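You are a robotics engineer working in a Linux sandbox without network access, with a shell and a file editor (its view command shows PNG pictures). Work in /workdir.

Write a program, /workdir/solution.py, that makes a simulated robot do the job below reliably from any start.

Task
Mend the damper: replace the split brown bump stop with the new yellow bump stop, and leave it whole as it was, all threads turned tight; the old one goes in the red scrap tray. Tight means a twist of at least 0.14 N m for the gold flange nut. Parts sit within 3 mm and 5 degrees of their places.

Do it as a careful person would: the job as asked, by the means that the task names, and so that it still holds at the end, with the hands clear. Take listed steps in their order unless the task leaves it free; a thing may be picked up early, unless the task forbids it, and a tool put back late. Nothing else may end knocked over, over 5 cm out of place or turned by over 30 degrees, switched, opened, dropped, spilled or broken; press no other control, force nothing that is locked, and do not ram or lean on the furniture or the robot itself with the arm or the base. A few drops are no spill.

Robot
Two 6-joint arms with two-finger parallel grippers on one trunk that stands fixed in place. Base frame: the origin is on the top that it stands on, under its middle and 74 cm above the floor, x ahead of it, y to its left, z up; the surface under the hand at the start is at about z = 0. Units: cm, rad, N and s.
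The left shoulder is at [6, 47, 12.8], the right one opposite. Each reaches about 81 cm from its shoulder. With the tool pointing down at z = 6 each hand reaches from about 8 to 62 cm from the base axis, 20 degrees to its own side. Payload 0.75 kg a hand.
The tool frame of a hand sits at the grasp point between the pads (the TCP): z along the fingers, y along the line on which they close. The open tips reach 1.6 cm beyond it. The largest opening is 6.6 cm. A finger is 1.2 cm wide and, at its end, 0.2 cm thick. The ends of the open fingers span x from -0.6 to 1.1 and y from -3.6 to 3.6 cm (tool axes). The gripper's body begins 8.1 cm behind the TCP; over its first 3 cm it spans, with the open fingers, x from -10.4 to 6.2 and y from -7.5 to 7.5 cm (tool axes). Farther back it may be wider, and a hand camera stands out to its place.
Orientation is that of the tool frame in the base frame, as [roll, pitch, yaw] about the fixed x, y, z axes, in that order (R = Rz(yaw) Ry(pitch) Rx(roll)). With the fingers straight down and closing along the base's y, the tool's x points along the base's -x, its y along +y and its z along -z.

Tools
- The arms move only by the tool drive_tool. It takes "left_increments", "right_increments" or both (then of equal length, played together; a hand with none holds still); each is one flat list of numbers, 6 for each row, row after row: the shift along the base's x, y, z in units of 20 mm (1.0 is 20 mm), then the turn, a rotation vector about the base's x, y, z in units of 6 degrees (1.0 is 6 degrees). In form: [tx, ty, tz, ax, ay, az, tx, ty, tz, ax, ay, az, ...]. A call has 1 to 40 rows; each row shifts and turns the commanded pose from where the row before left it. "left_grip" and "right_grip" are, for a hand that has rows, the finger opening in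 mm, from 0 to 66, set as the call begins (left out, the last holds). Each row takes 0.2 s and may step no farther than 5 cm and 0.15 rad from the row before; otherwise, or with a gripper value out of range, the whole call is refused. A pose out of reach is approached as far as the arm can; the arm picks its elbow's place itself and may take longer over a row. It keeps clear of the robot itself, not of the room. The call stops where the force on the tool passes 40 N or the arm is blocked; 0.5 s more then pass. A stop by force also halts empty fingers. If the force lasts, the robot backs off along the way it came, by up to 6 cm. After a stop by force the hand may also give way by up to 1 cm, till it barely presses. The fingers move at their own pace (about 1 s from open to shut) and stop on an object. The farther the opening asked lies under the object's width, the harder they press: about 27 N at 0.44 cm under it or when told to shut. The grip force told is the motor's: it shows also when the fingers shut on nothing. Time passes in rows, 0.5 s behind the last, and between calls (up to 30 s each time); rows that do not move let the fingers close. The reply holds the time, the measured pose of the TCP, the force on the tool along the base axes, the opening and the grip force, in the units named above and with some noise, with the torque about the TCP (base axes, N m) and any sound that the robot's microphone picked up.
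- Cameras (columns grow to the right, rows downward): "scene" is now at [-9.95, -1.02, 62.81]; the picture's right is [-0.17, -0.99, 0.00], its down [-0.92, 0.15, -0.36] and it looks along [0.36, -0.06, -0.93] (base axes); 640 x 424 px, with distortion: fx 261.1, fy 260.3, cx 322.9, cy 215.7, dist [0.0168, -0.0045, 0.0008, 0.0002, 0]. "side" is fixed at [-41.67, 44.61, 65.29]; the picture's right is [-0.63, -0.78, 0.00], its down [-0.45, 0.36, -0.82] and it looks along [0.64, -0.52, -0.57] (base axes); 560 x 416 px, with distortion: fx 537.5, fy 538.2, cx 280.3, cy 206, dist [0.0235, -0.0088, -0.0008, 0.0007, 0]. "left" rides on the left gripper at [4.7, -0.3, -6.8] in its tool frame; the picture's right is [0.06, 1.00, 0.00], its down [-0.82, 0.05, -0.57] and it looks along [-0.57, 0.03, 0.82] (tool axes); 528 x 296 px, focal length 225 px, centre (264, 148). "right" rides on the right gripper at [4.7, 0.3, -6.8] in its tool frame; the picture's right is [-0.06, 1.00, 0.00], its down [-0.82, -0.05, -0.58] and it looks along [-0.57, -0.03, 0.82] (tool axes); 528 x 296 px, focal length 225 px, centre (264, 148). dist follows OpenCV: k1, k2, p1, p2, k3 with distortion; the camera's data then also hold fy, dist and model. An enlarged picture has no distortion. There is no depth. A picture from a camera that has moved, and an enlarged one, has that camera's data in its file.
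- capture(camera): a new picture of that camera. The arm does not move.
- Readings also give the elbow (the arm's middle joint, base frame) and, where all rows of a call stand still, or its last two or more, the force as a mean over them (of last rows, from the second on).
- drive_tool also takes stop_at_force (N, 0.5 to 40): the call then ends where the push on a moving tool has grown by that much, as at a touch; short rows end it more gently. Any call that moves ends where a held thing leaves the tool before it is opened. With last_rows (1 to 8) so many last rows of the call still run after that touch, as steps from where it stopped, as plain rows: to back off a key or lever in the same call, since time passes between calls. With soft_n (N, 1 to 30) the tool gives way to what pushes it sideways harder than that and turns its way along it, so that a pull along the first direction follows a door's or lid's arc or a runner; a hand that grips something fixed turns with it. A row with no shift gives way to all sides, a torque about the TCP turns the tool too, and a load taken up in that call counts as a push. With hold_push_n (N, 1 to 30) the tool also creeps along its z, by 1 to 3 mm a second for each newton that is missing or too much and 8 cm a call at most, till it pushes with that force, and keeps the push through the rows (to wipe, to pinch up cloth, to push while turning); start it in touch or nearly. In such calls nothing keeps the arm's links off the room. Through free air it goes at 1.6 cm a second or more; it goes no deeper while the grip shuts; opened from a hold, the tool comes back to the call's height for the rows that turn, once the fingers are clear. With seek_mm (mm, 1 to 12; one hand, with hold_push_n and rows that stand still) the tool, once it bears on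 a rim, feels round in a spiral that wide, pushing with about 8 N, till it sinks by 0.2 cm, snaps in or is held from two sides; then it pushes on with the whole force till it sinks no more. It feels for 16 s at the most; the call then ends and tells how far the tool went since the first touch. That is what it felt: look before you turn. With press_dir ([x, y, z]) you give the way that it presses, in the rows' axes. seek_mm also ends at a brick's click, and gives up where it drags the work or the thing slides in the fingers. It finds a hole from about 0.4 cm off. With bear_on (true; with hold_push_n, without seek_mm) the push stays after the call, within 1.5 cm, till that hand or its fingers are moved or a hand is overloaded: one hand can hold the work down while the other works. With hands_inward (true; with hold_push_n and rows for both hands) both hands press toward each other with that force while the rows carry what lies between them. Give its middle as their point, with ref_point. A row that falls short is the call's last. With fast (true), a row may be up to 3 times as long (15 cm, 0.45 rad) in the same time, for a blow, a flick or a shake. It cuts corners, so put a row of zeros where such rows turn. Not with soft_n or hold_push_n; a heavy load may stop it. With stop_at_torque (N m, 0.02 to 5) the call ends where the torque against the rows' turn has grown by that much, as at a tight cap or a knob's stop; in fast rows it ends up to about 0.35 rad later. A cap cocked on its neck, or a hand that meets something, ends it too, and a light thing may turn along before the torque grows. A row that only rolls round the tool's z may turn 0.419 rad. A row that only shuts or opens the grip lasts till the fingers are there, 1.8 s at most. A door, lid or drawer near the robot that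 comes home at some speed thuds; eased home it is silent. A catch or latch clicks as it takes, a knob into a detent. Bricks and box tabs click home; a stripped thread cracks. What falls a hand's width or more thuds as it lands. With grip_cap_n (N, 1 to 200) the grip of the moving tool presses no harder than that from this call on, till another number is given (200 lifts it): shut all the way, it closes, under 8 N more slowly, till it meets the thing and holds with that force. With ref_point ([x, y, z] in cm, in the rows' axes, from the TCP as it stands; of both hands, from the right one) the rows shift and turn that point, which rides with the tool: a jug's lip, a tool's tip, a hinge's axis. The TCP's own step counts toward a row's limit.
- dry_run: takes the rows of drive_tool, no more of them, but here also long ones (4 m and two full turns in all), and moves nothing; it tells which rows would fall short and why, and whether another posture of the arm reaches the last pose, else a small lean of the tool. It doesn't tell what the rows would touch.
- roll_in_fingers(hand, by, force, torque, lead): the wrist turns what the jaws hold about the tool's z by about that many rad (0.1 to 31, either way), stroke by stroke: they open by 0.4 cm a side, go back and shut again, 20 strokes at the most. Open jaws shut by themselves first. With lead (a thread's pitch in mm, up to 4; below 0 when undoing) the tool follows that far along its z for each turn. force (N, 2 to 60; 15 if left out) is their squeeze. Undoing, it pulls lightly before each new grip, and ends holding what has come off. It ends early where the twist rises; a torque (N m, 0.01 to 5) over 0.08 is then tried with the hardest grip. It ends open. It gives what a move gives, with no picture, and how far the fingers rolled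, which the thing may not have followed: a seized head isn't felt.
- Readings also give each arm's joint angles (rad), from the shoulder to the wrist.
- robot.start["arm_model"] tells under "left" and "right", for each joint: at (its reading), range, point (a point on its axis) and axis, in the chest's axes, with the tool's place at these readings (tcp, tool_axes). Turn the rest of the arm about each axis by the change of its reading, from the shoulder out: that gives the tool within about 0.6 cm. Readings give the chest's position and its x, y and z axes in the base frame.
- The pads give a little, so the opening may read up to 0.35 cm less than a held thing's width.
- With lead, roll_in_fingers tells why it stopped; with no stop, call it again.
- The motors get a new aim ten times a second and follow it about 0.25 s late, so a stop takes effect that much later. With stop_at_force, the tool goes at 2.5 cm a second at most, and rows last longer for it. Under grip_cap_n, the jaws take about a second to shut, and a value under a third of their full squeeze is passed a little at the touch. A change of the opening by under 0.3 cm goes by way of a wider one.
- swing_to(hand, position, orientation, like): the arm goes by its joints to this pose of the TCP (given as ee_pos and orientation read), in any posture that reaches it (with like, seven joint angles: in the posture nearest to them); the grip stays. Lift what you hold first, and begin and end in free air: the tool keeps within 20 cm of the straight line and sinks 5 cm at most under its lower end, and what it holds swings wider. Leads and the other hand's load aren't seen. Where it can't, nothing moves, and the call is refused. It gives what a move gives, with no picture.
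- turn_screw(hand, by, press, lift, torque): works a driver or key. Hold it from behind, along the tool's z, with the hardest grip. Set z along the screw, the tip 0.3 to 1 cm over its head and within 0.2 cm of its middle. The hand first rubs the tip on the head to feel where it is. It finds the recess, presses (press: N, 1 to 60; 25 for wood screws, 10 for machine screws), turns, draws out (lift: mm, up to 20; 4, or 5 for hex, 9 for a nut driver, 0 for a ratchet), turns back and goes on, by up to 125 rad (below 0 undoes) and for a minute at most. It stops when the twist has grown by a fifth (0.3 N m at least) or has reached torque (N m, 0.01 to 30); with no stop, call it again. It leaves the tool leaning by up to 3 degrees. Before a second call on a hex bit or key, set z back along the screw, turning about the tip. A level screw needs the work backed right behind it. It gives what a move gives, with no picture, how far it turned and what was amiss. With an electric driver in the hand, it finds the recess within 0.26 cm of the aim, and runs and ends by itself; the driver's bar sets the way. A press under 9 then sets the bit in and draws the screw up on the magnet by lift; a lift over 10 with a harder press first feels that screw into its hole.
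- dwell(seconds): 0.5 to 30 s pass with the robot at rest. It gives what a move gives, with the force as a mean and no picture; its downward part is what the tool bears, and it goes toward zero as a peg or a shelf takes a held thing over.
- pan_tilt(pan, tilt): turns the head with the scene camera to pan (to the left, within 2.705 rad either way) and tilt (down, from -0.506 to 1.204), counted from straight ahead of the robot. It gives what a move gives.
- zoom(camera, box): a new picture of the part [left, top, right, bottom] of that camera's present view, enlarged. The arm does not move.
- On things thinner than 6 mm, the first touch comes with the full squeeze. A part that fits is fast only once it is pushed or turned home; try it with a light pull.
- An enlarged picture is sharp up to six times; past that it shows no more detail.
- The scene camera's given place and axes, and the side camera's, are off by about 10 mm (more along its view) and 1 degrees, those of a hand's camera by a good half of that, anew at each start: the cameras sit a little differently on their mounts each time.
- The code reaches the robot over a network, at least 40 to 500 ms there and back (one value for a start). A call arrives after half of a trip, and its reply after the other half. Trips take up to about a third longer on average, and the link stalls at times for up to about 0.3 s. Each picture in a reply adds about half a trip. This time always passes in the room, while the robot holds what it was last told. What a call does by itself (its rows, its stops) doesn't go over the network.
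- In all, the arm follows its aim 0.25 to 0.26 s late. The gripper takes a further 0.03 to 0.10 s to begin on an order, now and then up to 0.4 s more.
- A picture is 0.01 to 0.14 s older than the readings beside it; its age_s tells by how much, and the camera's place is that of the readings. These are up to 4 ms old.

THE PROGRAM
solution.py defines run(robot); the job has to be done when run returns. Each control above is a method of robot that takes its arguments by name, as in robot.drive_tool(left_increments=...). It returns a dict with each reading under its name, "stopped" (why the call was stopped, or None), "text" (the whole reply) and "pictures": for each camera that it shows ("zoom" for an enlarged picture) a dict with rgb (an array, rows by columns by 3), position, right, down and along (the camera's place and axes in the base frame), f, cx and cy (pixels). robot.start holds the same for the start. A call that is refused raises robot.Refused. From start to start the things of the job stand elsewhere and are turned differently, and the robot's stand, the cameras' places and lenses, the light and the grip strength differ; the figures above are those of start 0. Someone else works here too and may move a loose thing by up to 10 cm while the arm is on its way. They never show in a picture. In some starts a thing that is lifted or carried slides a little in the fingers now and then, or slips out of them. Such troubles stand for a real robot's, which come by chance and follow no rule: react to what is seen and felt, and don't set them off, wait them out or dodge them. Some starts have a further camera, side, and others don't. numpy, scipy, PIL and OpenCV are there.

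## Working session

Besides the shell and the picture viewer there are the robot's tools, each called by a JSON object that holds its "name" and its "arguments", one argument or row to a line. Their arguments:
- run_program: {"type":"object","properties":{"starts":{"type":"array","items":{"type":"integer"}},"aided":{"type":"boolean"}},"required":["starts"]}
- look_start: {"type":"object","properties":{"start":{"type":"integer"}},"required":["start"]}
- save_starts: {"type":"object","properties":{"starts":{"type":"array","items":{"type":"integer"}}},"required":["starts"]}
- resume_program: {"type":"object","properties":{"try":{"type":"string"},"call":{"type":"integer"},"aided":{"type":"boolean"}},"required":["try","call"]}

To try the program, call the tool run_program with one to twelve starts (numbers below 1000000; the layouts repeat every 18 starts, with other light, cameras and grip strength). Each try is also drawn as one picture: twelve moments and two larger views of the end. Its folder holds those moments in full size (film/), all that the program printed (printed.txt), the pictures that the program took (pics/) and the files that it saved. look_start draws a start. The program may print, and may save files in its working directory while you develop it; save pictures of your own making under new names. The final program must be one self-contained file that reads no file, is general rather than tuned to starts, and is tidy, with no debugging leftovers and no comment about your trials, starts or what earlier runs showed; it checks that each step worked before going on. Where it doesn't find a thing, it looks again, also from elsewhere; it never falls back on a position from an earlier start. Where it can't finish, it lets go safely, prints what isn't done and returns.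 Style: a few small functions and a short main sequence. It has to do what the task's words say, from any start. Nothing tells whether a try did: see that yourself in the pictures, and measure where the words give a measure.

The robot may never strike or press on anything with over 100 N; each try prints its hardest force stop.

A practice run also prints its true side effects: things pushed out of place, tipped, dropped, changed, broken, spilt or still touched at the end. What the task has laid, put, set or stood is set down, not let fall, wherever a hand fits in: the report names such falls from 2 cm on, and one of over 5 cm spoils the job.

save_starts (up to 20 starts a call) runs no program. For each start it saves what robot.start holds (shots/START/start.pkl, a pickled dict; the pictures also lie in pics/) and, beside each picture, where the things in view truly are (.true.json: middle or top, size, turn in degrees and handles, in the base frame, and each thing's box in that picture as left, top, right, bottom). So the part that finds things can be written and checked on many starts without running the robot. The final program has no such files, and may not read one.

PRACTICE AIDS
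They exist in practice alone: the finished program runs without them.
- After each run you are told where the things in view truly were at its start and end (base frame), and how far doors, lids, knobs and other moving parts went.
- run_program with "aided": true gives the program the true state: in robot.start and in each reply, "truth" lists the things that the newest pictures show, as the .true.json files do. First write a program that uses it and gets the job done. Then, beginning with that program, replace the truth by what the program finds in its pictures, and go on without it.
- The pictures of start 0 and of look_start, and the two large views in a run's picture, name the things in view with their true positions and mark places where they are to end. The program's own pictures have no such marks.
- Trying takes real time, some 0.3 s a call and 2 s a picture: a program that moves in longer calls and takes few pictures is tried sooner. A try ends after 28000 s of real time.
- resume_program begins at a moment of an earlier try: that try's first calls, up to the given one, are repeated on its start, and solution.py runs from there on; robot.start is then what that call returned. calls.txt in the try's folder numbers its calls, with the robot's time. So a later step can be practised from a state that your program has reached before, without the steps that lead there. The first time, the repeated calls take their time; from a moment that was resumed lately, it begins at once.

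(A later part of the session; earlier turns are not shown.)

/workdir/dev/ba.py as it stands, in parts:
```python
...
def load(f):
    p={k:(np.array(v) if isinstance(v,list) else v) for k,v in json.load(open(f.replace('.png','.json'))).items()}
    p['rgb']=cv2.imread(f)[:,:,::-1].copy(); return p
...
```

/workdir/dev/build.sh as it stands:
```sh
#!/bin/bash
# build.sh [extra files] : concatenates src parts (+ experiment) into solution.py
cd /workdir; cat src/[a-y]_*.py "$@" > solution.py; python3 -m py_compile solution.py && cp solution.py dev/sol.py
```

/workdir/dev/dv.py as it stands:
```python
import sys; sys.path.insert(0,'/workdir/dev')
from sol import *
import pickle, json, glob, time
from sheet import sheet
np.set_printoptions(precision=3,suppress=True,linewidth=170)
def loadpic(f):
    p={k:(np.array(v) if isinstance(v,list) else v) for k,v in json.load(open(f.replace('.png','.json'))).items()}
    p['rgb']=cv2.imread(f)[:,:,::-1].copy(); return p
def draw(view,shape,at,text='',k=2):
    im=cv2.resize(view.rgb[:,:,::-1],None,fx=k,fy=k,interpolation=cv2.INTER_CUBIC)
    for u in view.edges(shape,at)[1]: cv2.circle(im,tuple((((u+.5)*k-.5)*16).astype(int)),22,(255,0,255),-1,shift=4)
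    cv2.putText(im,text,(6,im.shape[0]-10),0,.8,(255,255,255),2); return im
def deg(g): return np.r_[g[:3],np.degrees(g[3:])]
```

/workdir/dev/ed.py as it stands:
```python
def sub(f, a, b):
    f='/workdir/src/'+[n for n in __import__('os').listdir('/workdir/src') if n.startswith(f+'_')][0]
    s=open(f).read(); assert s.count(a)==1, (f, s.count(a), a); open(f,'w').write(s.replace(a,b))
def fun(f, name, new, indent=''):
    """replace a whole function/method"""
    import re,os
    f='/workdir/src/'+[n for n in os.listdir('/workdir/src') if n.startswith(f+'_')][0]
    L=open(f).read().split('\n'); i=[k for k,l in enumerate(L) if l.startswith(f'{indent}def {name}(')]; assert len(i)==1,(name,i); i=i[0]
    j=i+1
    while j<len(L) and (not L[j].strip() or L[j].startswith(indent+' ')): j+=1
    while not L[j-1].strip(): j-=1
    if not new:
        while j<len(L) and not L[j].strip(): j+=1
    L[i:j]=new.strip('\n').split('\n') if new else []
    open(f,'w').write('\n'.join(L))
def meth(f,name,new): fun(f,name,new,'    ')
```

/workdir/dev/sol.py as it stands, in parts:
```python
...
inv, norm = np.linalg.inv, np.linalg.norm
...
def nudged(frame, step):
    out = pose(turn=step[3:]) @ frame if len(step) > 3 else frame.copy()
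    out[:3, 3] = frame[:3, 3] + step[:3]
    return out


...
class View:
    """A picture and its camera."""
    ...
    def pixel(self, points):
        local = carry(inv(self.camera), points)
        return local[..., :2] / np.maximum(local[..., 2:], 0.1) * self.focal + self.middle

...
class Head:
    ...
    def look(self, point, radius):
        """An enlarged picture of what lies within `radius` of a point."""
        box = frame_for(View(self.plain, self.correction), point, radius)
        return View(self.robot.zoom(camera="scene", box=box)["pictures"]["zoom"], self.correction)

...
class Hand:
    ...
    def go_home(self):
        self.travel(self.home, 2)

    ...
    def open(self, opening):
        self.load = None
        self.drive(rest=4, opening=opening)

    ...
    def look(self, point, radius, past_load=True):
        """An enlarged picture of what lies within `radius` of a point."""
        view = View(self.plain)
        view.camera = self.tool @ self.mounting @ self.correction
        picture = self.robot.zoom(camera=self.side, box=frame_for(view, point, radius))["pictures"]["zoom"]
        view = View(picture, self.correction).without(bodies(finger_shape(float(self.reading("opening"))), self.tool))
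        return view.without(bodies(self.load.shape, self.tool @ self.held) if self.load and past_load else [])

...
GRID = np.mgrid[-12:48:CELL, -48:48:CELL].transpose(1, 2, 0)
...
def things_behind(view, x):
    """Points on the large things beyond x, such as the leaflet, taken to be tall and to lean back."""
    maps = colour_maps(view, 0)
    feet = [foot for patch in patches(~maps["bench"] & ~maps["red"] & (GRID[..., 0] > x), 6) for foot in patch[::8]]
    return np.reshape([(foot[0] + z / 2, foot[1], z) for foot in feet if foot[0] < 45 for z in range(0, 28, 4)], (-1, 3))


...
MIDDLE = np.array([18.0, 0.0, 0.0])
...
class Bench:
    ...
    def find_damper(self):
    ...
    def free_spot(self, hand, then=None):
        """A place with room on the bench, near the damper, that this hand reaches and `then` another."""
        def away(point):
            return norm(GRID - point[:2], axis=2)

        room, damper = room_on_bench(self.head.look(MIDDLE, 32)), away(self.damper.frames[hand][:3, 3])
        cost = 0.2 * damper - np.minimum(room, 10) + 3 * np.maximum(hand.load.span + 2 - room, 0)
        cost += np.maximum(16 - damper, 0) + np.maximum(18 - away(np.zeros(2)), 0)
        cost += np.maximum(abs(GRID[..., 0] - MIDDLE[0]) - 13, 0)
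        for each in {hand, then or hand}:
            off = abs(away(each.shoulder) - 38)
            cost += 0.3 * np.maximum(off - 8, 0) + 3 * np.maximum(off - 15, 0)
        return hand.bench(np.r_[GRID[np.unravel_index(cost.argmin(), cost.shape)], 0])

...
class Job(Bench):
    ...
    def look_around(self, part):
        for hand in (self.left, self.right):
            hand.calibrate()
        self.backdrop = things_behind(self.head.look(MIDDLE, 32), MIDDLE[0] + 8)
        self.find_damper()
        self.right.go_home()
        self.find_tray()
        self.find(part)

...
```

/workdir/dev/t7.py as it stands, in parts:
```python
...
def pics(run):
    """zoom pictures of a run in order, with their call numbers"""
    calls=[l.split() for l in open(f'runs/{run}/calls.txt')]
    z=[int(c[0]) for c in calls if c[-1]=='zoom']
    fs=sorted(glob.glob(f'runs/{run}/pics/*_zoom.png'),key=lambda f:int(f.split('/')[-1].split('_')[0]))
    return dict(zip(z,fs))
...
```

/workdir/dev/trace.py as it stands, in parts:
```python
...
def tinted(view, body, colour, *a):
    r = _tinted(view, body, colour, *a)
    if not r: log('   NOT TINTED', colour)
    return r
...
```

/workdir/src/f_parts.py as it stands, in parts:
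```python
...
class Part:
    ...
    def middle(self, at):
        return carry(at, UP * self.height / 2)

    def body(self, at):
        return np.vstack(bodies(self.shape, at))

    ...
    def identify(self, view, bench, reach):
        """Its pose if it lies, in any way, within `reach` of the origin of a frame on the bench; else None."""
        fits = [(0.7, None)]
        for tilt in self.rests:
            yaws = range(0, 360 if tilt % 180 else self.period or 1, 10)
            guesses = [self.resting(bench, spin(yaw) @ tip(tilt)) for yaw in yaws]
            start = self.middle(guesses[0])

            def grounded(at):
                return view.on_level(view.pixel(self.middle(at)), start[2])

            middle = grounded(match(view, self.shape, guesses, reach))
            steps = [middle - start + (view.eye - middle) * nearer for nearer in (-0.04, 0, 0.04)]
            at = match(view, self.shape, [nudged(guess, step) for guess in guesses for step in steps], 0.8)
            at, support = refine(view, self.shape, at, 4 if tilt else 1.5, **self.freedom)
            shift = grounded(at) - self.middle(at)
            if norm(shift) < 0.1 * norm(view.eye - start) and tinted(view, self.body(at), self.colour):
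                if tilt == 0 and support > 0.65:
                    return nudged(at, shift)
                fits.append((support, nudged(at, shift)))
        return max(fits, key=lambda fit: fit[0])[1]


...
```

```bash
cd /workdir && f(){ grep -v "NOT TINTED\|recheck\|   fit\|choose_grasp left" $1 | sed "s/, 'mount.*//; s/{'yellow'://" | cut -c1-170; }; grep -n "STOP" runs/024_start4/trace.txt | cut -c1-250; f runs/024_start7/trace.txt | awk '/UPSET/{n++} n>=1' | head -130
```

```text
191:[143 292s] STOP stopped in row 1 (right hand): the force on the tool passed its limit at 59 N (the readings are from after the [26.73, 23.6, 25.88] [33.07, -39.48, 5.99]
363:[250 528s] STOP stopped in row 1 (right hand): the force on the tool passed its limit at 54 N (the readings are from after the [26.73, 23.6, 25.88] [33.01, -39.67, 5.94]
[18 23s] === UPSET yellow stop 50
[18 23s] > lift right yellow stop
[23 33s]    survey right yellow stop   [ 8.64 -8.84  0.09] h0 s2  ([8.3, -9.6, 2.8], 75.0, 0)
[31 44s]    close_on yellow stop  4.48 30.7 [ 0.09  0.02 -4.67  0.05 -0.12 14.82]
[34 47s]    free_spot right [  5.   -17.5    0.09]
[34 47s]    cost 3.479244368888755 16
[42 64s] > fetch right yellow stop
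[44 64s]    find yellow stop [  5.08 -15.4    1.64] h-3 s76  ([6.5, -17.5, 2.2], 74.0, 79)
[44 64s]    choose_grasp right yellow stop  [  9.73 -16.6    3.29   7.24  40.74 -12.02] 100
[44 64s] > lift right yellow stop
[45 69s]    choose_grasp right yellow stop  [  9.73 -16.6    3.29   7.24  40.74 -12.02] 100
[48 74s]    survey right yellow stop   [  4.62 -16.93   1.6 ] h-12 s75  ([6.5, -17.5, 2.2], 74.0, 79)
[48 74s]    choose_grasp right yellow stop  [  9.21 -18.25   3.32   6.46  40.08 -14.7 ] 85
[59 91s]    close_on yellow stop  4.48 30.6 [-2.5   0.03 -4.36 -0.06 35.17  0.16]
[61 93s]    free_spot right [31.   -9.25  0.09]
[61 93s] > set_down right 
[61 93s]    choose_rest right  [31.   -9.25  0.09] h90 s3 tool [ 30.83  -9.83   5.08  26.79 -30.32  87.27]
[67 104s]    check_load  True [-2.53  0.08 -4.35  0.11 35.94  0.1 ]
[67 104s]    choose_rest right  [31.   -9.25  0.09] h90 s3 tool [ 30.86  -9.86   5.08  27.27 -31.05  87.19]
[69 107s]    check_load  True [-2.51  0.06 -4.37  0.22 35.98  0.07]
[70 111s]    press  3.01 z 5.04 [ 0.5 -0.1  3.2] [12.15 -5.01 -0.43  0.05  0.35 91.01]
[71 114s]    press  0.03 z 5.01 [-0.6  0.1  5.9] [12.19 -4.94 -0.46  0.52  0.24 90.42]
[74 119s]    survey right yellow stop   [31.05 -9.51  0.09] h0 s1  ([31.3, -9.2, 2.8], 178.0, 0)
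[74 119s]    choose_grasp right yellow stop  [ 30.96  -9.46   4.79  -1.65   0.8  164.99] 11
[74 119s] > lift right yellow stop
[75 122s]    choose_grasp right yellow stop  [ 30.96  -9.46   4.79  -1.65   0.8  164.99] 11
[79 129s]    survey right yellow stop   [31.47 -8.67  0.09] h-0 s3  ([31.3, -9.2, 2.8], 178.0, 0)
[79 129s]    choose_grasp right yellow stop  [ 31.27  -8.75   4.79  -3.31  -1.98 164.98] 8
[87 139s]    close_on yellow stop  4.37 30.6 [  -0.08    0.01   -4.62   -0.39   -0.16 -165.09]
[90 142s]    free_spot right [  8.75 -16.5    0.09]
[90 142s] > set_down right 
[90 142s]    choose_rest right  [  8.75 -16.5    0.09] h0 s3 tool [  8.5  -16.57   4.7   -2.82  -2.1  165.08]
[94 150s]    check_load  True [   0.01   -0.02   -4.63    0.34    0.57 -165.09]
[94 150s]    choose_rest right  [  8.75 -16.5    0.09] h0 s3 tool [  8.54 -16.65   4.72  -3.55  -2.83 165.06]
[96 153s]    check_load  True [  -0.02   -0.03   -4.6    -0.12    0.17 -165.09]
[97 157s]    press  2.03 z 5.75 [0.1 0.6 1.4] [ -9.83 -12.55   1.76   0.15  -0.04   0.83]
[98 160s]    press  0.98 z 4.77 [0.8 1.5 2. ] [ -9.84 -12.58   0.78   0.23  -0.18   0.83]
[99 163s]    press  0.0 z 4.77 [-0.4  0.2  5. ] [ -9.83 -12.61   0.78   0.12  -0.16   0.72]
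[102 167s]    survey right yellow stop   [  9.03 -16.37   0.09] h0 s2  ([9.1, -17.1, 2.8], 179.0, 0)
[102 167s] === RESULT new True 102  ([9.1, -17.1, 2.8], 179.0, 0)
[102 167s] === UPSET yellow stop 50
[102 167s] > lift right yellow stop
[105 171s]    survey right yellow stop   [  9.17 -16.3    0.09] h0 s3  ([9.1, -17.1, 2.8], 179.0, 0)
[114 183s]    close_on yellow stop  4.36 31.0 [   0.04   -0.05   -4.58   -0.04   -0.32 -164.94]
[116 184s]    free_spot right [ 31.5  -13.75   0.09]
[116 184s]    cost 20.0226401689531 8
[125 205s] > fetch right yellow stop
[129 205s]    find yellow stop [ 32.8  -10.34   1.56] h-61 s75  ([33.6, -14.6, 2.2], 59.0, 79)
[129 205s]    choose_grasp right yellow stop  [ 34.32 -14.95   3.25  32.76  41.18 -64.87] 1462
[129 205s] TROUBLE in fetch right yellow stop the yellow stop lies where no hand can get at it
[129 205s] > draw_back 
[137 223s] > fetch right yellow stop
[141 229s]    find yellow stop [ 32.82 -10.36   1.56] h-61 s75  ([33.6, -14.6, 2.2], 59.0, 79)
[141 229s]    choose_grasp right yellow stop  [ 34.33 -14.97   3.25  32.88  41.19 -64.96] 1456
[141 229s] TROUBLE in fetch right yellow stop the yellow stop lies where no hand can get at it
[141 229s] > draw_back 
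[149 244s] > fetch right yellow stop
[153 250s]    find yellow stop [ 32.81 -10.35   1.56] h-61 s75  ([33.6, -14.6, 2.2], 59.0, 79)
[153 250s]    choose_grasp right yellow stop  [ 34.33 -14.96   3.25  32.8   41.21 -64.88] 1460
[153 250s] TROUBLE in fetch right yellow stop the yellow stop lies where no hand can get at it
[153 250s] > draw_back 
[161 264s] > fetch right yellow stop
[168 275s]    find yellow stop [ 34.28 -11.39   1.78] h-56 s79  ([33.6, -14.6, 2.2], 59.0, 79)
[168 275s]    choose_grasp right yellow stop  [ 35.82 -15.97   3.22  26.37  32.32 -66.71] 1385
[168 275s] > lift right yellow stop
[169 279s]    choose_grasp right yellow stop  [ 35.82 -15.97   3.22  26.37  32.32 -66.71] 1385
[172 285s]    survey right yellow stop   [ 32.8  -12.75   1.63] h-59 s76  ([33.6, -14.6, 2.2], 59.0, 79)
[172 285s]    choose_grasp right yellow stop  [ 34.39 -17.33   3.24  30.17  38.47 -64.87] 99
[183 302s]    close_on yellow stop  4.37 30.7 [-2.31  0.08 -4.54  0.2  29.91  0.24]
[185 303s]    free_spot right [  8.75 -16.5    0.09]
[185 303s] > set_down right 
[185 303s]    choose_rest right  [  8.75 -16.5    0.09] h0 s3 tool [  8.28 -16.68   5.16   1.04 -32.3   -0.55]
[189 312s]    check_load  True [-2.43  0.07 -4.56  0.42 31.89  0.19]
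[189 312s]    choose_rest right  [  8.75 -16.5    0.09] h0 s3 tool [  8.19 -16.65   5.23   0.82 -34.28  -0.52]
[191 315s]    check_load  True [-2.4   0.06 -4.56  0.56 32.15  0.15]
[192 319s]    press  2.14 z 6.05 [0.3 1.2 1. ] [ -9.57 -12.54   1.53   0.47   0.26   0.73]
[193 322s]    press  0.68 z 5.37 [0.4 0.3 5.7] [ -9.6  -12.45   0.85   0.54   0.04   1.17]
[194 325s]    press  0.0 z 5.37 [-0.8  0.5  5.9] [ -9.59 -12.44   0.85   0.62   0.04   1.  ]
[197 329s]    survey right yellow stop   [  9.39 -16.19   0.09] h0 s2  ([9.5, -17.4, 2.8], 161.0, 0)
[197 329s]    choose_grasp right yellow stop  [  9.34 -16.38   4.79   2.29  -0.59   0.07] 2
[197 329s] > lift right yellow stop
[198 332s]    choose_grasp right yellow stop  [  9.34 -16.38   4.79   2.29  -0.59   0.07] 2
[203 339s]    survey right yellow stop   [  9.96 -16.59   0.09] h0 s2  ([9.5, -17.4, 2.8], 161.0, 0)
[203 339s]    choose_grasp right yellow stop  [  9.79 -16.7    4.79   1.31  -2.12   0.03] 0
[211 349s]    close_on yellow stop  4.37 31.1 [ 0.04 -0.05 -4.62 -0.28 -0.36  0.22]
[214 352s]    free_spot right [  5.   -17.25   0.09]
[214 352s] > set_down right 
[214 352s]    choose_rest right  [  5.   -17.25   0.09] h0 s3 tool [  4.79 -17.32   4.71   1.54  -2.03  -0.18]
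[218 358s]    check_load  True [-0.02 -0.08 -4.63 -1.37 -0.39  0.21]
[218 358s]    choose_rest right  [  5.   -17.25   0.09] h0 s3 tool [  4.86 -17.38   4.72   2.63  -2.    -0.16]
[220 360s]    check_load  True [-0.03 -0.04 -4.66 -1.14 -0.41  0.22]
[221 364s]    press  2.0 z 5.71 [-0.4  1.1  1.8] [-13.61 -13.34   1.83   0.09  -0.15   0.92]
[222 367s]    press  0.95 z 4.76 [-0.5  2.4  1.6] [-13.64 -13.44   0.89   0.03  -0.26   0.81]
[223 370s]    press  0.01 z 4.75 [ 0.7 -3.1 12.8] [-13.64 -13.47   0.88   0.03  -0.26   0.81]
[226 375s]    survey right yellow stop   [  5.16 -17.19   0.09] h0 s2  ([5.0, -18.0, 2.8], 162.0, 0)
[226 375s] === RESULT new True 169  ([5.0, -18.0, 2.8], 162.0, 0)
[226 375s] === UPSET yellow stop 50
[226 375s] > lift right yellow stop
[229 379s]    survey right yellow stop   [  5.32 -17.06   0.09] h0 s2  ([5.0, -18.0, 2.8], 162.0, 0)
[238 391s]    close_on yellow stop  4.37 31.3 [-0.08 -0.01 -4.7  -0.35 -0.18  0.1 ]
[240 393s]    free_spot right [ 30.75 -14.75   0.09]
[240 393s]    cost 28.44996353797252 11
[250 416s] > fetch right yellow stop
[252 416s]    find yellow stop [ 30.72 -11.58   1.99] h-37 s84  ([31.9, -15.8, 2.2], -90.0, 79)
[252 416s]    choose_grasp right yellow stop  [ 32.2  -15.74   3.01  41.81 -27.11 -54.12] 769
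[252 416s] > lift right yellow stop
[253 421s]    choose_grasp right yellow stop  [ 32.2  -15.74   3.01  41.81 -27.11 -54.12] 769
[258 432s]    survey right yellow stop   [ 29.6  -12.48   1.81] h-45 s80  ([31.9, -15.8, 2.2], -90.0, 79)
[258 432s]    choose_grasp right yellow stop  [ 31.4  -16.27   3.37  -2.6  -10.88 -63.49] 163
[270 454s]    close_on yellow stop  4.43 31.4 [-4.43 -0.01 -0.6  -0.25 90.52  0.05]
[273 456s]    free_spot right [  8.75 -16.5    0.09]
[273 456s] > set_down right 
[273 456s]    choose_grasp right yellow stop  [ 10.29 -16.57   3.47   1.12   1.61   0.17] 130
[273 456s]    choose_grasp right yellow stop  [  10.43  -16.08    3.45  -23.56   -2.47 -163.24] 135
[273 456s]    choose_grasp right yellow stop  [  10.06  -15.73    3.48   -1.62   -0.78 -149.87] 133
[273 456s]    choose_grasp right yellow stop  [   9.79  -15.38    3.48   -1.22   -1.8  -134.89] 131
[273 456s]    choose_grasp right yellow stop  [   9.41  -15.18    3.47    4.39    0.34 -119.81] 137
[273 456s]    choose_grasp right yellow stop  [  9.   -15.09   3.45   3.33  -8.06  75.11] 146
[273 456s]    choose_grasp right yellow stop  [  8.6  -14.9    3.44  -4.14   0.17  90.01] 150
[273 456s]    choose_grasp right yellow stop  [  8.19 -15.02   3.42  -0.48  -3.65 105.13] 142
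[273 456s]    choose_grasp right yellow stop  [  7.77 -15.12   3.4    0.42  -5.21 -59.93] 126
[273 456s]    choose_grasp right yellow stop  [  7.33 -15.29   3.36  -3.24 -15.1  -44.93] 117
[273 456s]    choose_grasp right yellow stop  [  7.1  -15.71   3.35  -0.37 -10.84 -29.97] 124
[273 456s]    choose_grasp right yellow stop  [  6.48 -16.     3.05  -4.78 -50.94 -14.71] 93
[273 456s]    choose_grasp right yellow stop  [  6.4  -16.57   3.04   1.36 -51.39  -0.46] 85
[273 456s]    choose_grasp right yellow stop  [  6.48 -17.15   3.03   7.49 -51.23  13.79] 86
[273 456s]    choose_grasp right yellow stop  [  6.7  -17.68   3.03  13.6  -50.46  28.04] 90
[273 456s]    choose_grasp right yellow stop  [   7.16  -18.04    3.18   43.     16.97 -129.03] 110
[273 456s]    choose_grasp right yellow stop  [   7.65  -18.26    3.26   28.16   14.5  -117.12] 120
[273 456s]    choose_grasp right yellow stop  [  8.13 -18.39   3.3   12.08 -18.96  74.56] 130
```

```bash
cd /workdir && dev/build.sh && cat > dev/t16.py <<'EOF'
from t7 import *
ims=[]
for run in sys.argv[1:]:
    p=pics(run); ks=sorted(p)
    for k in ks[:6]:
        pic=loadpic(p[k])
        if pic['position'][2]>55: break
    v=View(pic); b=things_behind(v,26); print(run,k,len(b), b[b[:,2]==0][:,:2].min(0) if len(b) else '')
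    im=v.rgb[:,:,::-1].copy()
    for u in v.pixel(b[b[:,2]==0]): cv2.circle(im,tuple(u.astype(int)),3,(255,0,255),-1)
    ims.append(cv2.resize(im,(640,424)))
ims+=[ims[0]*0]*(len(ims)%2)
cv2.imwrite('pics/a.png',np.vstack([np.hstack(ims[i:i+2]) for i in range(0,len(ims),2)]))
EOF
python3 dev/t16.py 024_start7 024_start4 023_start11 023_start12
```

```text
024_start7 7 217 [ 34.75 -16.25]
024_start4 7 273 [ 32.5 -48. ]
023_start11 7 175 [ 39.25 -23.75]
023_start12 7 210 [ 34.25 -34.5 ]
```

View /workdir/pics/a.png

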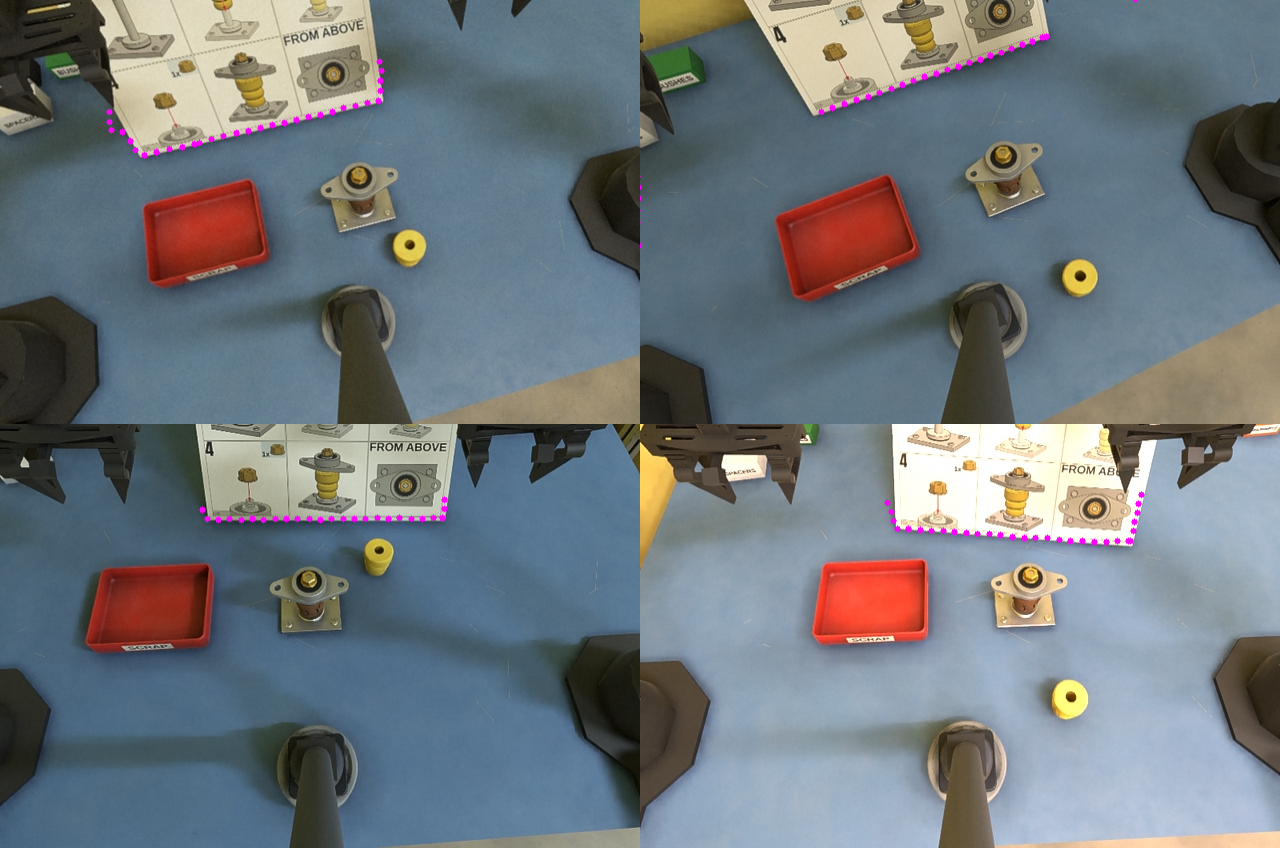

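```bash
cd /workdir && grep "free_spot" runs/02[13]_*/trace.txt | cut -c1-120; grep -v "NOT TINTED\|recheck\|   fit\|choose_grasp" runs/024_start4/trace.txt | sed "s/, 'mount.*//; s/{'yellow'://" | cut -c1-170 | awk '/UPSET yellow/{n++} n==3' | tail -52
```

```text
runs/021_start4/trace.txt:[85 169s]    free_spot right [ 10.25 -24.25  -0.15]
runs/021_start4/trace.txt:[110 218s]    free_spot right [ 22.   -30.5   -0.21]
runs/021_start4/trace.txt:[276 504s]    free_spot right [  5.   -19.75  -0.21]
runs/021_start7/trace.txt:[104 187s]    free_spot right [ 15.75 -20.5    0.07]
runs/021_start7/trace.txt:[129 232s]    free_spot right [  5.   -20.     0.05]
runs/021_start7/trace.txt:[164 301s]    free_spot left [ 5.   17.25 -0.12]
runs/021_start7/trace.txt:[356 612s]    free_spot right [  8.75 -16.75   0.05]
runs/021_start7/trace.txt:[389 673s]    free_spot right [ 43.75 -23.25   0.05]
runs/023_start11/trace.txt:[134 213s]    free_spot right [ 19.25 -15.25   0.57]
runs/023_start11/trace.txt:[167 267s]    free_spot right [  8.25 -16.     0.55]
runs/023_start12/trace.txt:[102 167s]    free_spot right [ 20.   -24.75   0.31]
runs/023_start12/trace.txt:[128 212s]    free_spot right [ 25.5  -33.75   0.32]
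runs/023_start13/trace.txt:[101 182s]    free_spot right [  5.   -17.5   -0.03]
runs/023_start13/trace.txt:[128 228s]    free_spot right [ 11.5  -24.5   -0.02]
runs/023_start14/trace.txt:[101 161s]    free_spot right [  4.   -17.75  -0.17]
runs/023_start14/trace.txt:[129 205s]    free_spot right [ 21.   -29.5   -0.15]
[243 514s] === UPSET yellow stop 50
[245 514s]    find yellow stop [ 30.29 -26.55   1.42] h-82 s76  ([30.7, -27.6, 2.2], -132.0, 79)
[245 514s] > lift right yellow stop
[250 528s] STOP stopped in row 1 (right hand): the force on the tool passed its limit at 54 N (the readings are from after the [26.73, 23.6, 25.88] [33.01, -39.67, 5.94]
[250 528s] TROUBLE in lift right yellow stop the right hand was stopped in row 1 (right hand): the force on the tool passed its limit at 54 N (the readings are from after
[250 528s] UPSET FAILED the right hand was stopped in row 1 (right hand): the force on the tool passed its limit at 54 N (the readings are from after the stop); the comma
[250 528s] > draw_back 
[256 543s] > fetch right yellow stop
[258 543s]    find yellow stop [ 30.29 -26.55   1.42] h-82 s77  ([30.7, -27.6, 2.2], -132.0, 79)
[258 543s] > lift right yellow stop
[263 556s] TROUBLE in survey right yellow stop   the yellow stop is not where it should be
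[263 556s] TROUBLE in lift right yellow stop the yellow stop is not where it should be
[263 556s] TROUBLE in fetch right yellow stop the yellow stop is not where it should be
[263 556s] > draw_back 
[272 576s] > fetch right yellow stop
[274 576s]    find yellow stop [ 30.28 -26.57   1.4 ] h-81 s76  ([30.7, -27.6, 2.2], -132.0, 79)
[274 576s] > lift right yellow stop
[279 592s] TROUBLE in survey right yellow stop   the yellow stop is not where it should be
[279 592s] TROUBLE in lift right yellow stop the yellow stop is not where it should be
[279 592s] TROUBLE in fetch right yellow stop the yellow stop is not where it should be
[279 592s] > draw_back 
[289 613s] > fetch right yellow stop
[291 613s]    find yellow stop [ 30.3  -26.56   1.4 ] h-81 s76  ([30.7, -27.6, 2.2], -132.0, 79)
[291 613s] > lift right yellow stop
[296 629s]    survey right yellow stop   [ 29.62 -22.68   1.56] h-82 s80  ([30.7, -27.6, 2.2], -132.0, 79)
[309 649s]    close_on yellow stop  4.34 32.5 [  2.32  -0.08  -4.56 -46.64  -0.04 173.79]
[311 651s]    free_spot right [  5.   -20.    -0.14]
[311 651s] > set_down right 
[311 651s]    choose_rest right  [  5.   -20.    -0.14] h-15 s1 tool [  4.72 -19.88   4.96 -43.08   7.71 160.09]
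[315 660s]    check_load  True [  2.4   -0.    -4.52 -49.52   0.44 172.9 ]
[315 660s]    choose_rest right  [  5.   -20.    -0.14] h-15 s1 tool [  4.67 -19.75   4.96 -45.74   8.51 159.5 ]
[317 662s]    check_load  True [  2.39   0.01  -4.47 -49.99   0.12 172.83]
[318 666s]    press  1.88 z 5.94 [0.  0.5 1.8] [-13.02  -9.27   0.77  -0.31   0.48 -14.06]
[319 669s]    press  0.82 z 5.12 [-1.   2.1  6.5] [-13.01  -9.21  -0.05  -0.09   0.22 -13.92]
[320 672s]    press  0.0 z 5.12 [-1.3  0.5  6.7] [-12.99  -9.21  -0.05  -0.09   0.22 -13.92]
[323 677s]    survey right yellow stop   [  4.95 -20.13  -0.14] h0 s1  ([4.3, -19.4, 2.8], -28.0, 0)
[323 677s] > lift right yellow stop
[328 686s]    survey right yellow stop   [  4.61 -20.34  -0.14] h0 s2  ([4.3, -19.4, 2.8], -28.0, 0)
[341 703s]    close_on yellow stop  4.35 32.7 [  -0.13    0.17   -4.89   -0.15    0.53 -164.93]
[343 705s]    free_spot right [ 31.   -26.    -0.14]
[343 705s] > set_down right 
[343 705s]    choose_rest right  [ 31.   -26.    -0.14] h-0 s1 tool [ 30.93 -25.7    4.74   0.04   1.63 164.93]
[348 714s]    check_load  True [   0.03    0.08   -4.9     0.53    0.41 -164.93]
[348 714s]    choose_rest right  [ 31.   -26.    -0.14] h-0 s1 tool [ 31.03 -25.83   4.76  -0.64   1.75 164.93]
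[350 717s]    check_load  True [  -0.01    0.03   -4.92    0.22    0.32 -164.93]
[351 721s]    press  2.06 z 5.87 [0.5 0.4 1.7] [ 13.18 -14.49   0.74   0.04  -0.73   1.33]
[352 724s]    press  0.98 z 4.89 [0.9 0.3 3.5] [ 13.21 -14.48  -0.24   0.12  -0.87   1.44]
[353 727s]    press  0.0 z 4.89 [-0.8 -0.5  3.7] [ 13.21 -14.47  -0.24   0.12  -0.87   1.44]
[356 731s]    survey right yellow stop   [ 31.02 -25.97  -0.14] h-0 s1  ([31.3, -25.4, 2.8], -28.0, 0)
[356 731s] === RESULT new True 188  ([31.3, -25.4, 2.8], -28.0, 0)
```

```bash
cd /workdir && python3 - <<'EOF'
import json,glob
for s in (7,4,11):
    f=glob.glob(f'shots/{s}/pics/*scene.true.json') or glob.glob(f'shots/{s}/*scene*true.json')
    for t in json.load(open(f[0])) if isinstance(json.load(open(f[0])),list) else json.load(open(f[0]))['things']:
        if 'leaflet' in t['name']: print(s,t)
EOF
grep -n "fit[3-7] \|find_tray" runs/024_start7/trace.txt | head -8 | cut -c1-140
```

```text
7 {'name': 'leaflet', 'centre': [46.2, 7.5, 13.3], 'size': [42.0, 19.3, 26.5], 'yaw': -90.0, 'tilt': 0, 'foot_top_z': [0.0, 26.5], 'box': [119, 18, 326, 176]}
4 {'name': 'leaflet', 'centre': [52.2, -6.8, 13.3], 'size': [42.0, 19.3, 26.5], 'yaw': -91.0, 'tilt': 0, 'foot_top_z': [0.0, 26.5], 'box': [111, -2, 322, 159]}
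11 {'name': 'leaflet', 'centre': [50.3, -4.1, 13.3], 'size': [42.0, 19.3, 26.5], 'yaw': -93.0, 'tilt': 0, 'foot_top_z': [0.0, 26.5], 'box': [224, 58, 415, 186]}
5:[9 9s]    fit3 <lamb 0.97 [ 2.81 -0.79 -3.17 -0.85  0.24  0.21]
6:[12 16s]    fit4 <lamb 0.99 [ 1.62  2.4   0.11  0.92 -1.96 -1.21]
7:[12 16s]    fit5 <lamb 0.99 [ 0.04  0.05  0.01  0.31 -0.32  0.13]
8:[14 19s]    fit6 <lamb 1.00 [-0.05  0.05 -0.03  0.03 -0.1  -0.03]
9:[14 19s]    fit7 <lamb 1.00 [ 0.   -0.    0.    0.   -0.01  0.  ]
10:[16 23s]    find_tray  [19.   18.88  0.  ] h180 s0
```

```bash
cd /workdir && cat > /tmp/e1.py <<'EOF'
import sys; sys.path.insert(0,'dev')
from ed import *
sub('f','''            shift = grounded(at) - self.middle(at)
            if norm(shift) < 0.1 * norm(view.eye - start) and tinted(view, self.body(at), self.colour):
                if tilt == 0 and support > 0.65:
                    return nudged(at, shift)
                fits.append((support, nudged(at, shift)))
''','''            shift, distance = grounded(at) - self.middle(at), norm(view.eye - start)
            if abs(shift[2]) < 0.1 * distance + 0.5 and tinted(view, self.body(at), self.colour):
                if distance > 8 * self.span + 6:    # from afar, the bench tells the distance better than the size does
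                    at = nudged(at, shift)
                if tilt == 0 and support > 0.65:
                    return at
                fits.append((support, at))
''')
sub('h','''        self.backdrop = things_behind(self.head.look(MIDDLE, 32), MIDDLE[0] + 8)
        self.find_damper()
        self.right.go_home()
''','''        self.find_damper()
        self.right.go_home()
        self.backdrop = things_behind(self.head.look(MIDDLE, 32), MIDDLE[0] + 8)
''')
sub('g','cost += np.maximum(abs(GRID[..., 0] - MIDDLE[0]) - 13, 0)','cost += np.maximum(abs(GRID[..., 0] - 15) - 11, 0)')
EOF
python3 /tmp/e1.py && sed -i 's/if distance > 8 \* self.span + 6: .*/if distance > 30:       # from afar, the bench tells the distance better than the size does/' src/f_parts.py && dev/build.sh && OMP_NUM_THREADS=1 python3 dev/t7.py | cut -c1-170
cat > /tmp/c.py <<'EOF'
CASES = [('mount', 108, 1, 45, 0), ('nut', 100, 0, 40, 0), ('nut', 110, 0, 40, .6), ('mount', 108, 1, 45, 1)]
EOF
dev/build.sh dev/trace.py dev/e20.py /tmp/c.py
```

```text
   0:0.40 z0.2   80:0.88 z2.5   174:0.42 z8.3  -> 020_start4/pics/234_zoom.png yellow stop (array([ -6. , -11.4,   2.2]), 80) 1.3s
   1:0.42 z4.5   80:0.78 z-0.9   176:0.32 z3.0  -> 020_start7/pics/206_zoom.png yellow stop (array([ 9.3, -2.5,  2.2]), 80) 1.3s
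   0:0.51 z3.8   77:0.81 z3.4   178:0.39 z1.4  -> 020_start7/pics/223_zoom.png yellow stop (array([11.5,  0.9,  2.2]), 77) 0.9s
   0:0.48 z2.4   78:0.90 z2.6   178:0.30 z2.6  -> 020_start7/pics/237_zoom.png yellow stop (array([ 9.5, -0.7,  2.2]), 78) 0.9s
   1:0.92 z2.7  -> 020_start4/pics/205_zoom.png yellow stop (array([  1.1, -14.3,   2.7]), 1) 0.2s
   0:0.93 z2.9  -> 020_start4/pics/199_zoom.png yellow stop (array([  0.7, -11.7,   2.8]), 0) 0.2s
   0:0.81 z-4.3   81:0.41 z-0.9   174:0.69 z3.7  -> 020_start4/pics/247_zoom.png yellow stop None 0.9s
   1:1.00 z-0.9  -> 020_start9/pics/275_zoom.png mount (array([ 17.3, -25.1,   1.2]), 1) 0.4s
   1:0.41 z-1.5   178:0.51 z-1.2  -> 020_start9/pics/273_zoom.png mount None 0.9s
   0:0.76 z1.3  -> 020_start11/pics/296_zoom.png nut (array([ 13.3, -12.5,   1.3]), 0) 0.2s
   1:0.93 z0.3  -> 020_start10/pics/217_zoom.png brown stop (array([19.3, 12.9,  2.8]), 1) 0.3s
   3:0.85 z2.8  -> 020_start10/pics/221_zoom.png brown stop (array([23.9, 14.2,  2.8]), 3) 0.2s
   3:1.00 z2.7  -> 020_start9/pics/256_zoom.png mount (array([ 12.8, -26.8,   2.7]), 3) 0.3s
   1:0.53 z2.6   177:0.72 z1.0  -> 015_start0/pics/323_zoom.png mount (array([26. ,  1.1,  1. ]), 177) 0.6s
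   0:0.35 z-0.8   177:0.76 z1.0  -> 015_start0/pics/322_zoom.png mount (array([26.,  1.,  1.]), 177) 0.6s
```

{"name": "run_program", "arguments": {
  "starts": [12,14],
  "aided": true
}}

```text
start 12: the program ran to its end; ended at 607 s after 377 calls; force stops 4, the hardest at 53 N; side effects: none; picture: runs/025_start12/film.png
truly, at the start (base frame, cm): yellow bump stop middle [7.2, -14.2, 2.8], turned 28.0 degrees; top mount middle [23.0, -10.0, 9.2], turned -90.0 degrees; gold flange nut middle [23.0, -10.0, 10.9], turned -90.0 degrees; split brown bump stop middle [23.0, -10.0, 4.6], turned -90.0 degrees; scrap top [24.5, 14.0, 0.4], turned -90.0 degrees; red scrap tray middle [24.5, 14.0, 1.8], turned -90.0 degrees; leaflet middle [46.3, -10.7, 13.3], turned -98.0 degrees
truly, at the end (base frame, cm): yellow bump stop middle [7.2, -14.2, 2.8], turned 28.0 degrees; top mount middle [25.8, -25.5, 1.2], turned -103.0 degrees; gold flange nut middle [11.5, -20.6, 0.6], turned -29.0 degrees; split brown bump stop middle [23.0, -10.0, 4.6], turned -90.0 degrees; scrap top [24.5, 14.0, 0.4], turned -90.0 degrees; leaflet middle [46.3, -10.7, 13.3], turned -98.0 degrees; red scrap tray middle [24.5, 14.0, 1.8], turned -90.0 degrees; carton of spacers middle [55.5, 42.0, 2.1], turned -83.0 degrees
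mount [108, 1, 45, 0] True 40
nut [100, 0, 40, 0] True 41
nut [110, 0, 40, 0.6] True 40
mount [108, 1, 45, 1] True 42

start 14: the program ran to its end; ended at 588 s after 384 calls; force stops 4, the hardest at 52 N; side effects: none; picture: runs/025_start14/film.png
truly, at the start (base frame, cm): yellow bump stop middle [14.4, -17.4, 2.8], turned 143.0 degrees; top mount middle [13.0, -5.0, 9.2], turned -90.0 degrees; gold flange nut middle [13.0, -5.0, 10.9], turned -90.0 degrees; split brown bump stop middle [13.0, -5.0, 4.6], turned -90.0 degrees; scrap top [14.5, 19.0, 0.4], turned -90.0 degrees; leaflet middle [42.9, 8.1, 13.3], turned -88.0 degrees; red scrap tray middle [14.5, 19.0, 1.8], turned -90.0 degrees
truly, at the end (base frame, cm): yellow bump stop middle [14.4, -17.4, 2.8], turned 143.0 degrees; top mount middle [3.5, -18.1, 1.2], turned -93.0 degrees; gold flange nut middle [25.4, 2.0, 0.6], turned 14.0 degrees; split brown bump stop middle [13.0, -5.0, 4.6], turned -90.0 degrees; scrap top [14.5, 19.0, 0.4], turned -90.0 degrees; leaflet middle [42.9, 8.1, 13.3], turned -88.0 degrees; red scrap tray middle [14.5, 19.0, 1.8], turned -90.0 degrees; carton of spacers middle [45.5, 47.0, 2.1], turned -83.0 degrees; carton of bushes middle [54.5, 38.0, 1.8], turned -92.0 degrees; carton of gaiters middle [54.0, 49.0, 1.5], turned -87.0 degrees
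mount [108, 1, 45, 0] True 37
nut [100, 0, 40, 0] True 40
nut [110, 0, 40, 0.6] True 37
mount [108, 1, 45, 1] True 40
```

```bash
cd /workdir; for s in 12 14; do grep -v "NOT TINTED\|recheck\|   fit\|choose_grasp" runs/025_start$s/trace.txt | awk '/UPSET /{n++} n>=1' | grep "UPSET\|STOP\|RESULT\|cost\|close_on" | cut -c1-250 | sed "s/{'yellow.*'mount'/mount/"; done
```

```text
[132 225s] === UPSET mount 108
[145 242s] STOP stopped in row 2 (right hand): the force on the tool passed its limit at 42 N (the readings are from after the [26.79, 23.61, 26.53] [25.23, -32.84, 1.74]
[145 242s] UPSET FAILED the right hand was stopped in row 2 (right hand): the force on the tool passed its limit at 42 N (the readings are from after the stop); the commanded pose is now the measured one
[165 271s]    close_on mount  4.74 32.9 [ 0.02  0.04 -2.57  0.09  0.16  0.02]
[179 294s] === RESULT mount True 40 mount: ([4.5, -24.8, 1.2], -103.0, 0), 'nut': ([19.7, -25.5, 0.6], -179.0, 0), 'brown': ([23.0, -10.0, 4.6], -90.0, 0)}
[179 294s] === UPSET nut 100
[195 316s]    close_on nut  1.98 32.9 [-0.47 -0.11 -1.88 16.72 29.08 58.13]
[197 317s]    cost 2703.728806129744 1
[201 328s] STOP stopped in row 3 (right hand): the force on the tool passed its limit at 46 N (the readings are from after the [26.79, 23.61, 26.53] [13.2, -21.31, 6.65]
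[201 328s] UPSET FAILED the right hand was stopped in row 3 (right hand): the force on the tool passed its limit at 46 N (the readings are from after the stop); the commanded pose is now the measured one
[236 386s]    close_on nut  1.61 32.8 [ 0.07  0.12 -1.88  0.24 -0.27 -0.03]
[251 409s] === RESULT nut True 41 mount: ([4.5, -24.8, 1.2], -103.0, 0), 'nut': ([12.8, -21.4, 0.6], 16.0, 0), 'brown': ([23.0, -10.0, 4.6], -90.0, 0)}
[251 409s] === UPSET nut 110
[266 430s]    close_on nut  1.61 32.8 [  0.54  -0.05  -1.86 -16.81 -29.15  58.2 ]
[268 431s]    cost 2562.2749835863106 1
[273 443s] STOP stopped in row 3 (right hand): the force on the tool passed its limit at 52 N (the readings are from after the [26.79, 23.61, 26.53] [11.81, -20.84, 4.67]
[273 443s] UPSET FAILED the right hand was stopped in row 3 (right hand): the force on the tool passed its limit at 52 N (the readings are from after the stop); the commanded pose is now the measured one
[306 498s]    close_on nut  1.61 32.6 [-0.03  0.05 -1.94  0.17 -0.19 60.19]
[320 522s] === RESULT nut True 40 mount: ([4.5, -24.8, 1.2], -103.0, 0), 'nut': ([11.5, -20.6, 0.6], -29.0, 0), 'brown': ([23.0, -10.0, 4.6], -90.0, 0)}
[320 522s] === UPSET mount 108
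[342 551s] STOP stopped in row 2 (right hand): the force on the tool passed its limit at 53 N (the readings are from after the [26.79, 23.61, 26.53] [4.58, -22.73, 2.48]
[342 551s] UPSET FAILED the right hand was stopped in row 2 (right hand): the force on the tool passed its limit at 53 N (the readings are from after the stop); the commanded pose is now the measured one
[362 582s]    close_on mount  4.74 32.3 [ -0.03  -0.04  -2.54  -0.15  -0.13 179.75]
[377 607s] === RESULT mount True 42 mount: ([25.8, -25.5, 1.2], -103.0, 0), 'nut': ([11.5, -20.6, 0.6], -29.0, 0), 'brown': ([23.0, -10.0, 4.6], -90.0, 0)}
[144 223s] === UPSET mount 108
[158 242s] STOP stopped in row 2 (right hand): the force on the tool passed its limit at 52 N (the readings are from after the [26.97, 23.59, 26.3] [21.65, -28.64, 2.0]
[158 242s] UPSET FAILED the right hand was stopped in row 2 (right hand): the force on the tool passed its limit at 52 N (the readings are from after the stop); the commanded pose is now the measured one
[178 269s]    close_on mount  4.74 30.3 [-0.05  0.09 -2.52  0.09  0.    0.19]
[192 291s] === RESULT mount True 37 mount: ([26.9, -13.7, 1.2], -93.0, 0), 'nut': ([3.3, -17.7, 0.6], 147.0, 0), 'brown': ([13.0, -5.0, 4.6], -90.0, 0)}
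[192 291s] === UPSET nut 100
[205 310s]    close_on nut  1.98 31.3 [-0.68 -0.03 -1.78 -0.2  40.36 -0.4 ]
[207 311s]    cost 2140.4776171254857 1
[213 324s] STOP stopped in row 1 (right hand): the force on the tool passed its limit at 48 N (the readings are from after the [26.97, 23.59, 26.31] [27.25, -28.88, 3.24]
[213 324s] UPSET FAILED the right hand was stopped in row 1 (right hand): the force on the tool passed its limit at 48 N (the readings are from after the stop); the commanded pose is now the measured one
[246 378s]    close_on nut  1.61 30.9 [-0.06  0.02 -1.92  0.04  0.13 59.83]
[260 402s] === RESULT nut True 40 mount: ([26.9, -13.7, 1.2], -93.0, 0), 'nut': ([25.3, 1.7, 0.6], 118.0, 0), 'brown': ([13.0, -5.0, 4.6], -90.0, 0)}
[260 402s] === UPSET nut 110
[282 429s]    close_on nut  1.98 31.0 [ -0.76  -0.66  -1.97 -16.96  28.92 -59.17]
[285 431s]    cost 3403.047828546491 1
[289 443s] STOP stopped in row 9 (right hand): the force on the tool passed its limit at 49 N (the readings are from after the [26.97, 23.59, 26.3] [3.37, -19.4, 9.23]
[289 443s] UPSET FAILED the right hand was stopped in row 9 (right hand): the force on the tool passed its limit at 49 N (the readings are from after the stop); the commanded pose is now the measured one
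[322 496s]    close_on nut  1.61 31.0 [-0.01 -0.   -2.02  0.17 -0.1  59.85]
[335 517s] === RESULT nut True 37 mount: ([26.9, -13.7, 1.2], -93.0, 0), 'nut': ([25.4, 2.0, 0.6], 14.0, 0), 'brown': ([13.0, -5.0, 4.6], -90.0, 0)}
[335 517s] === UPSET mount 108
[350 536s] STOP stopped in row 1 (right hand): the force on the tool passed its limit at 47 N (the readings are from after the [26.97, 23.6, 26.3] [26.64, -13.83, 1.14]
[350 536s] UPSET FAILED the right hand was stopped in row 1 (right hand): the force on the tool passed its limit at 47 N (the readings are from after the stop); the commanded pose is now the measured one
[369 563s]    close_on mount  4.74 30.8 [ 0.07  0.01 -2.52  0.05 -0.02 -0.39]
[384 588s] === RESULT mount True 40 mount: ([3.5, -18.1, 1.2], -93.0, 0), 'nut': ([25.4, 2.0, 0.6], 14.0, 0), 'brown': ([13.0, -5.0, 4.6], -90.0, 0)}
```

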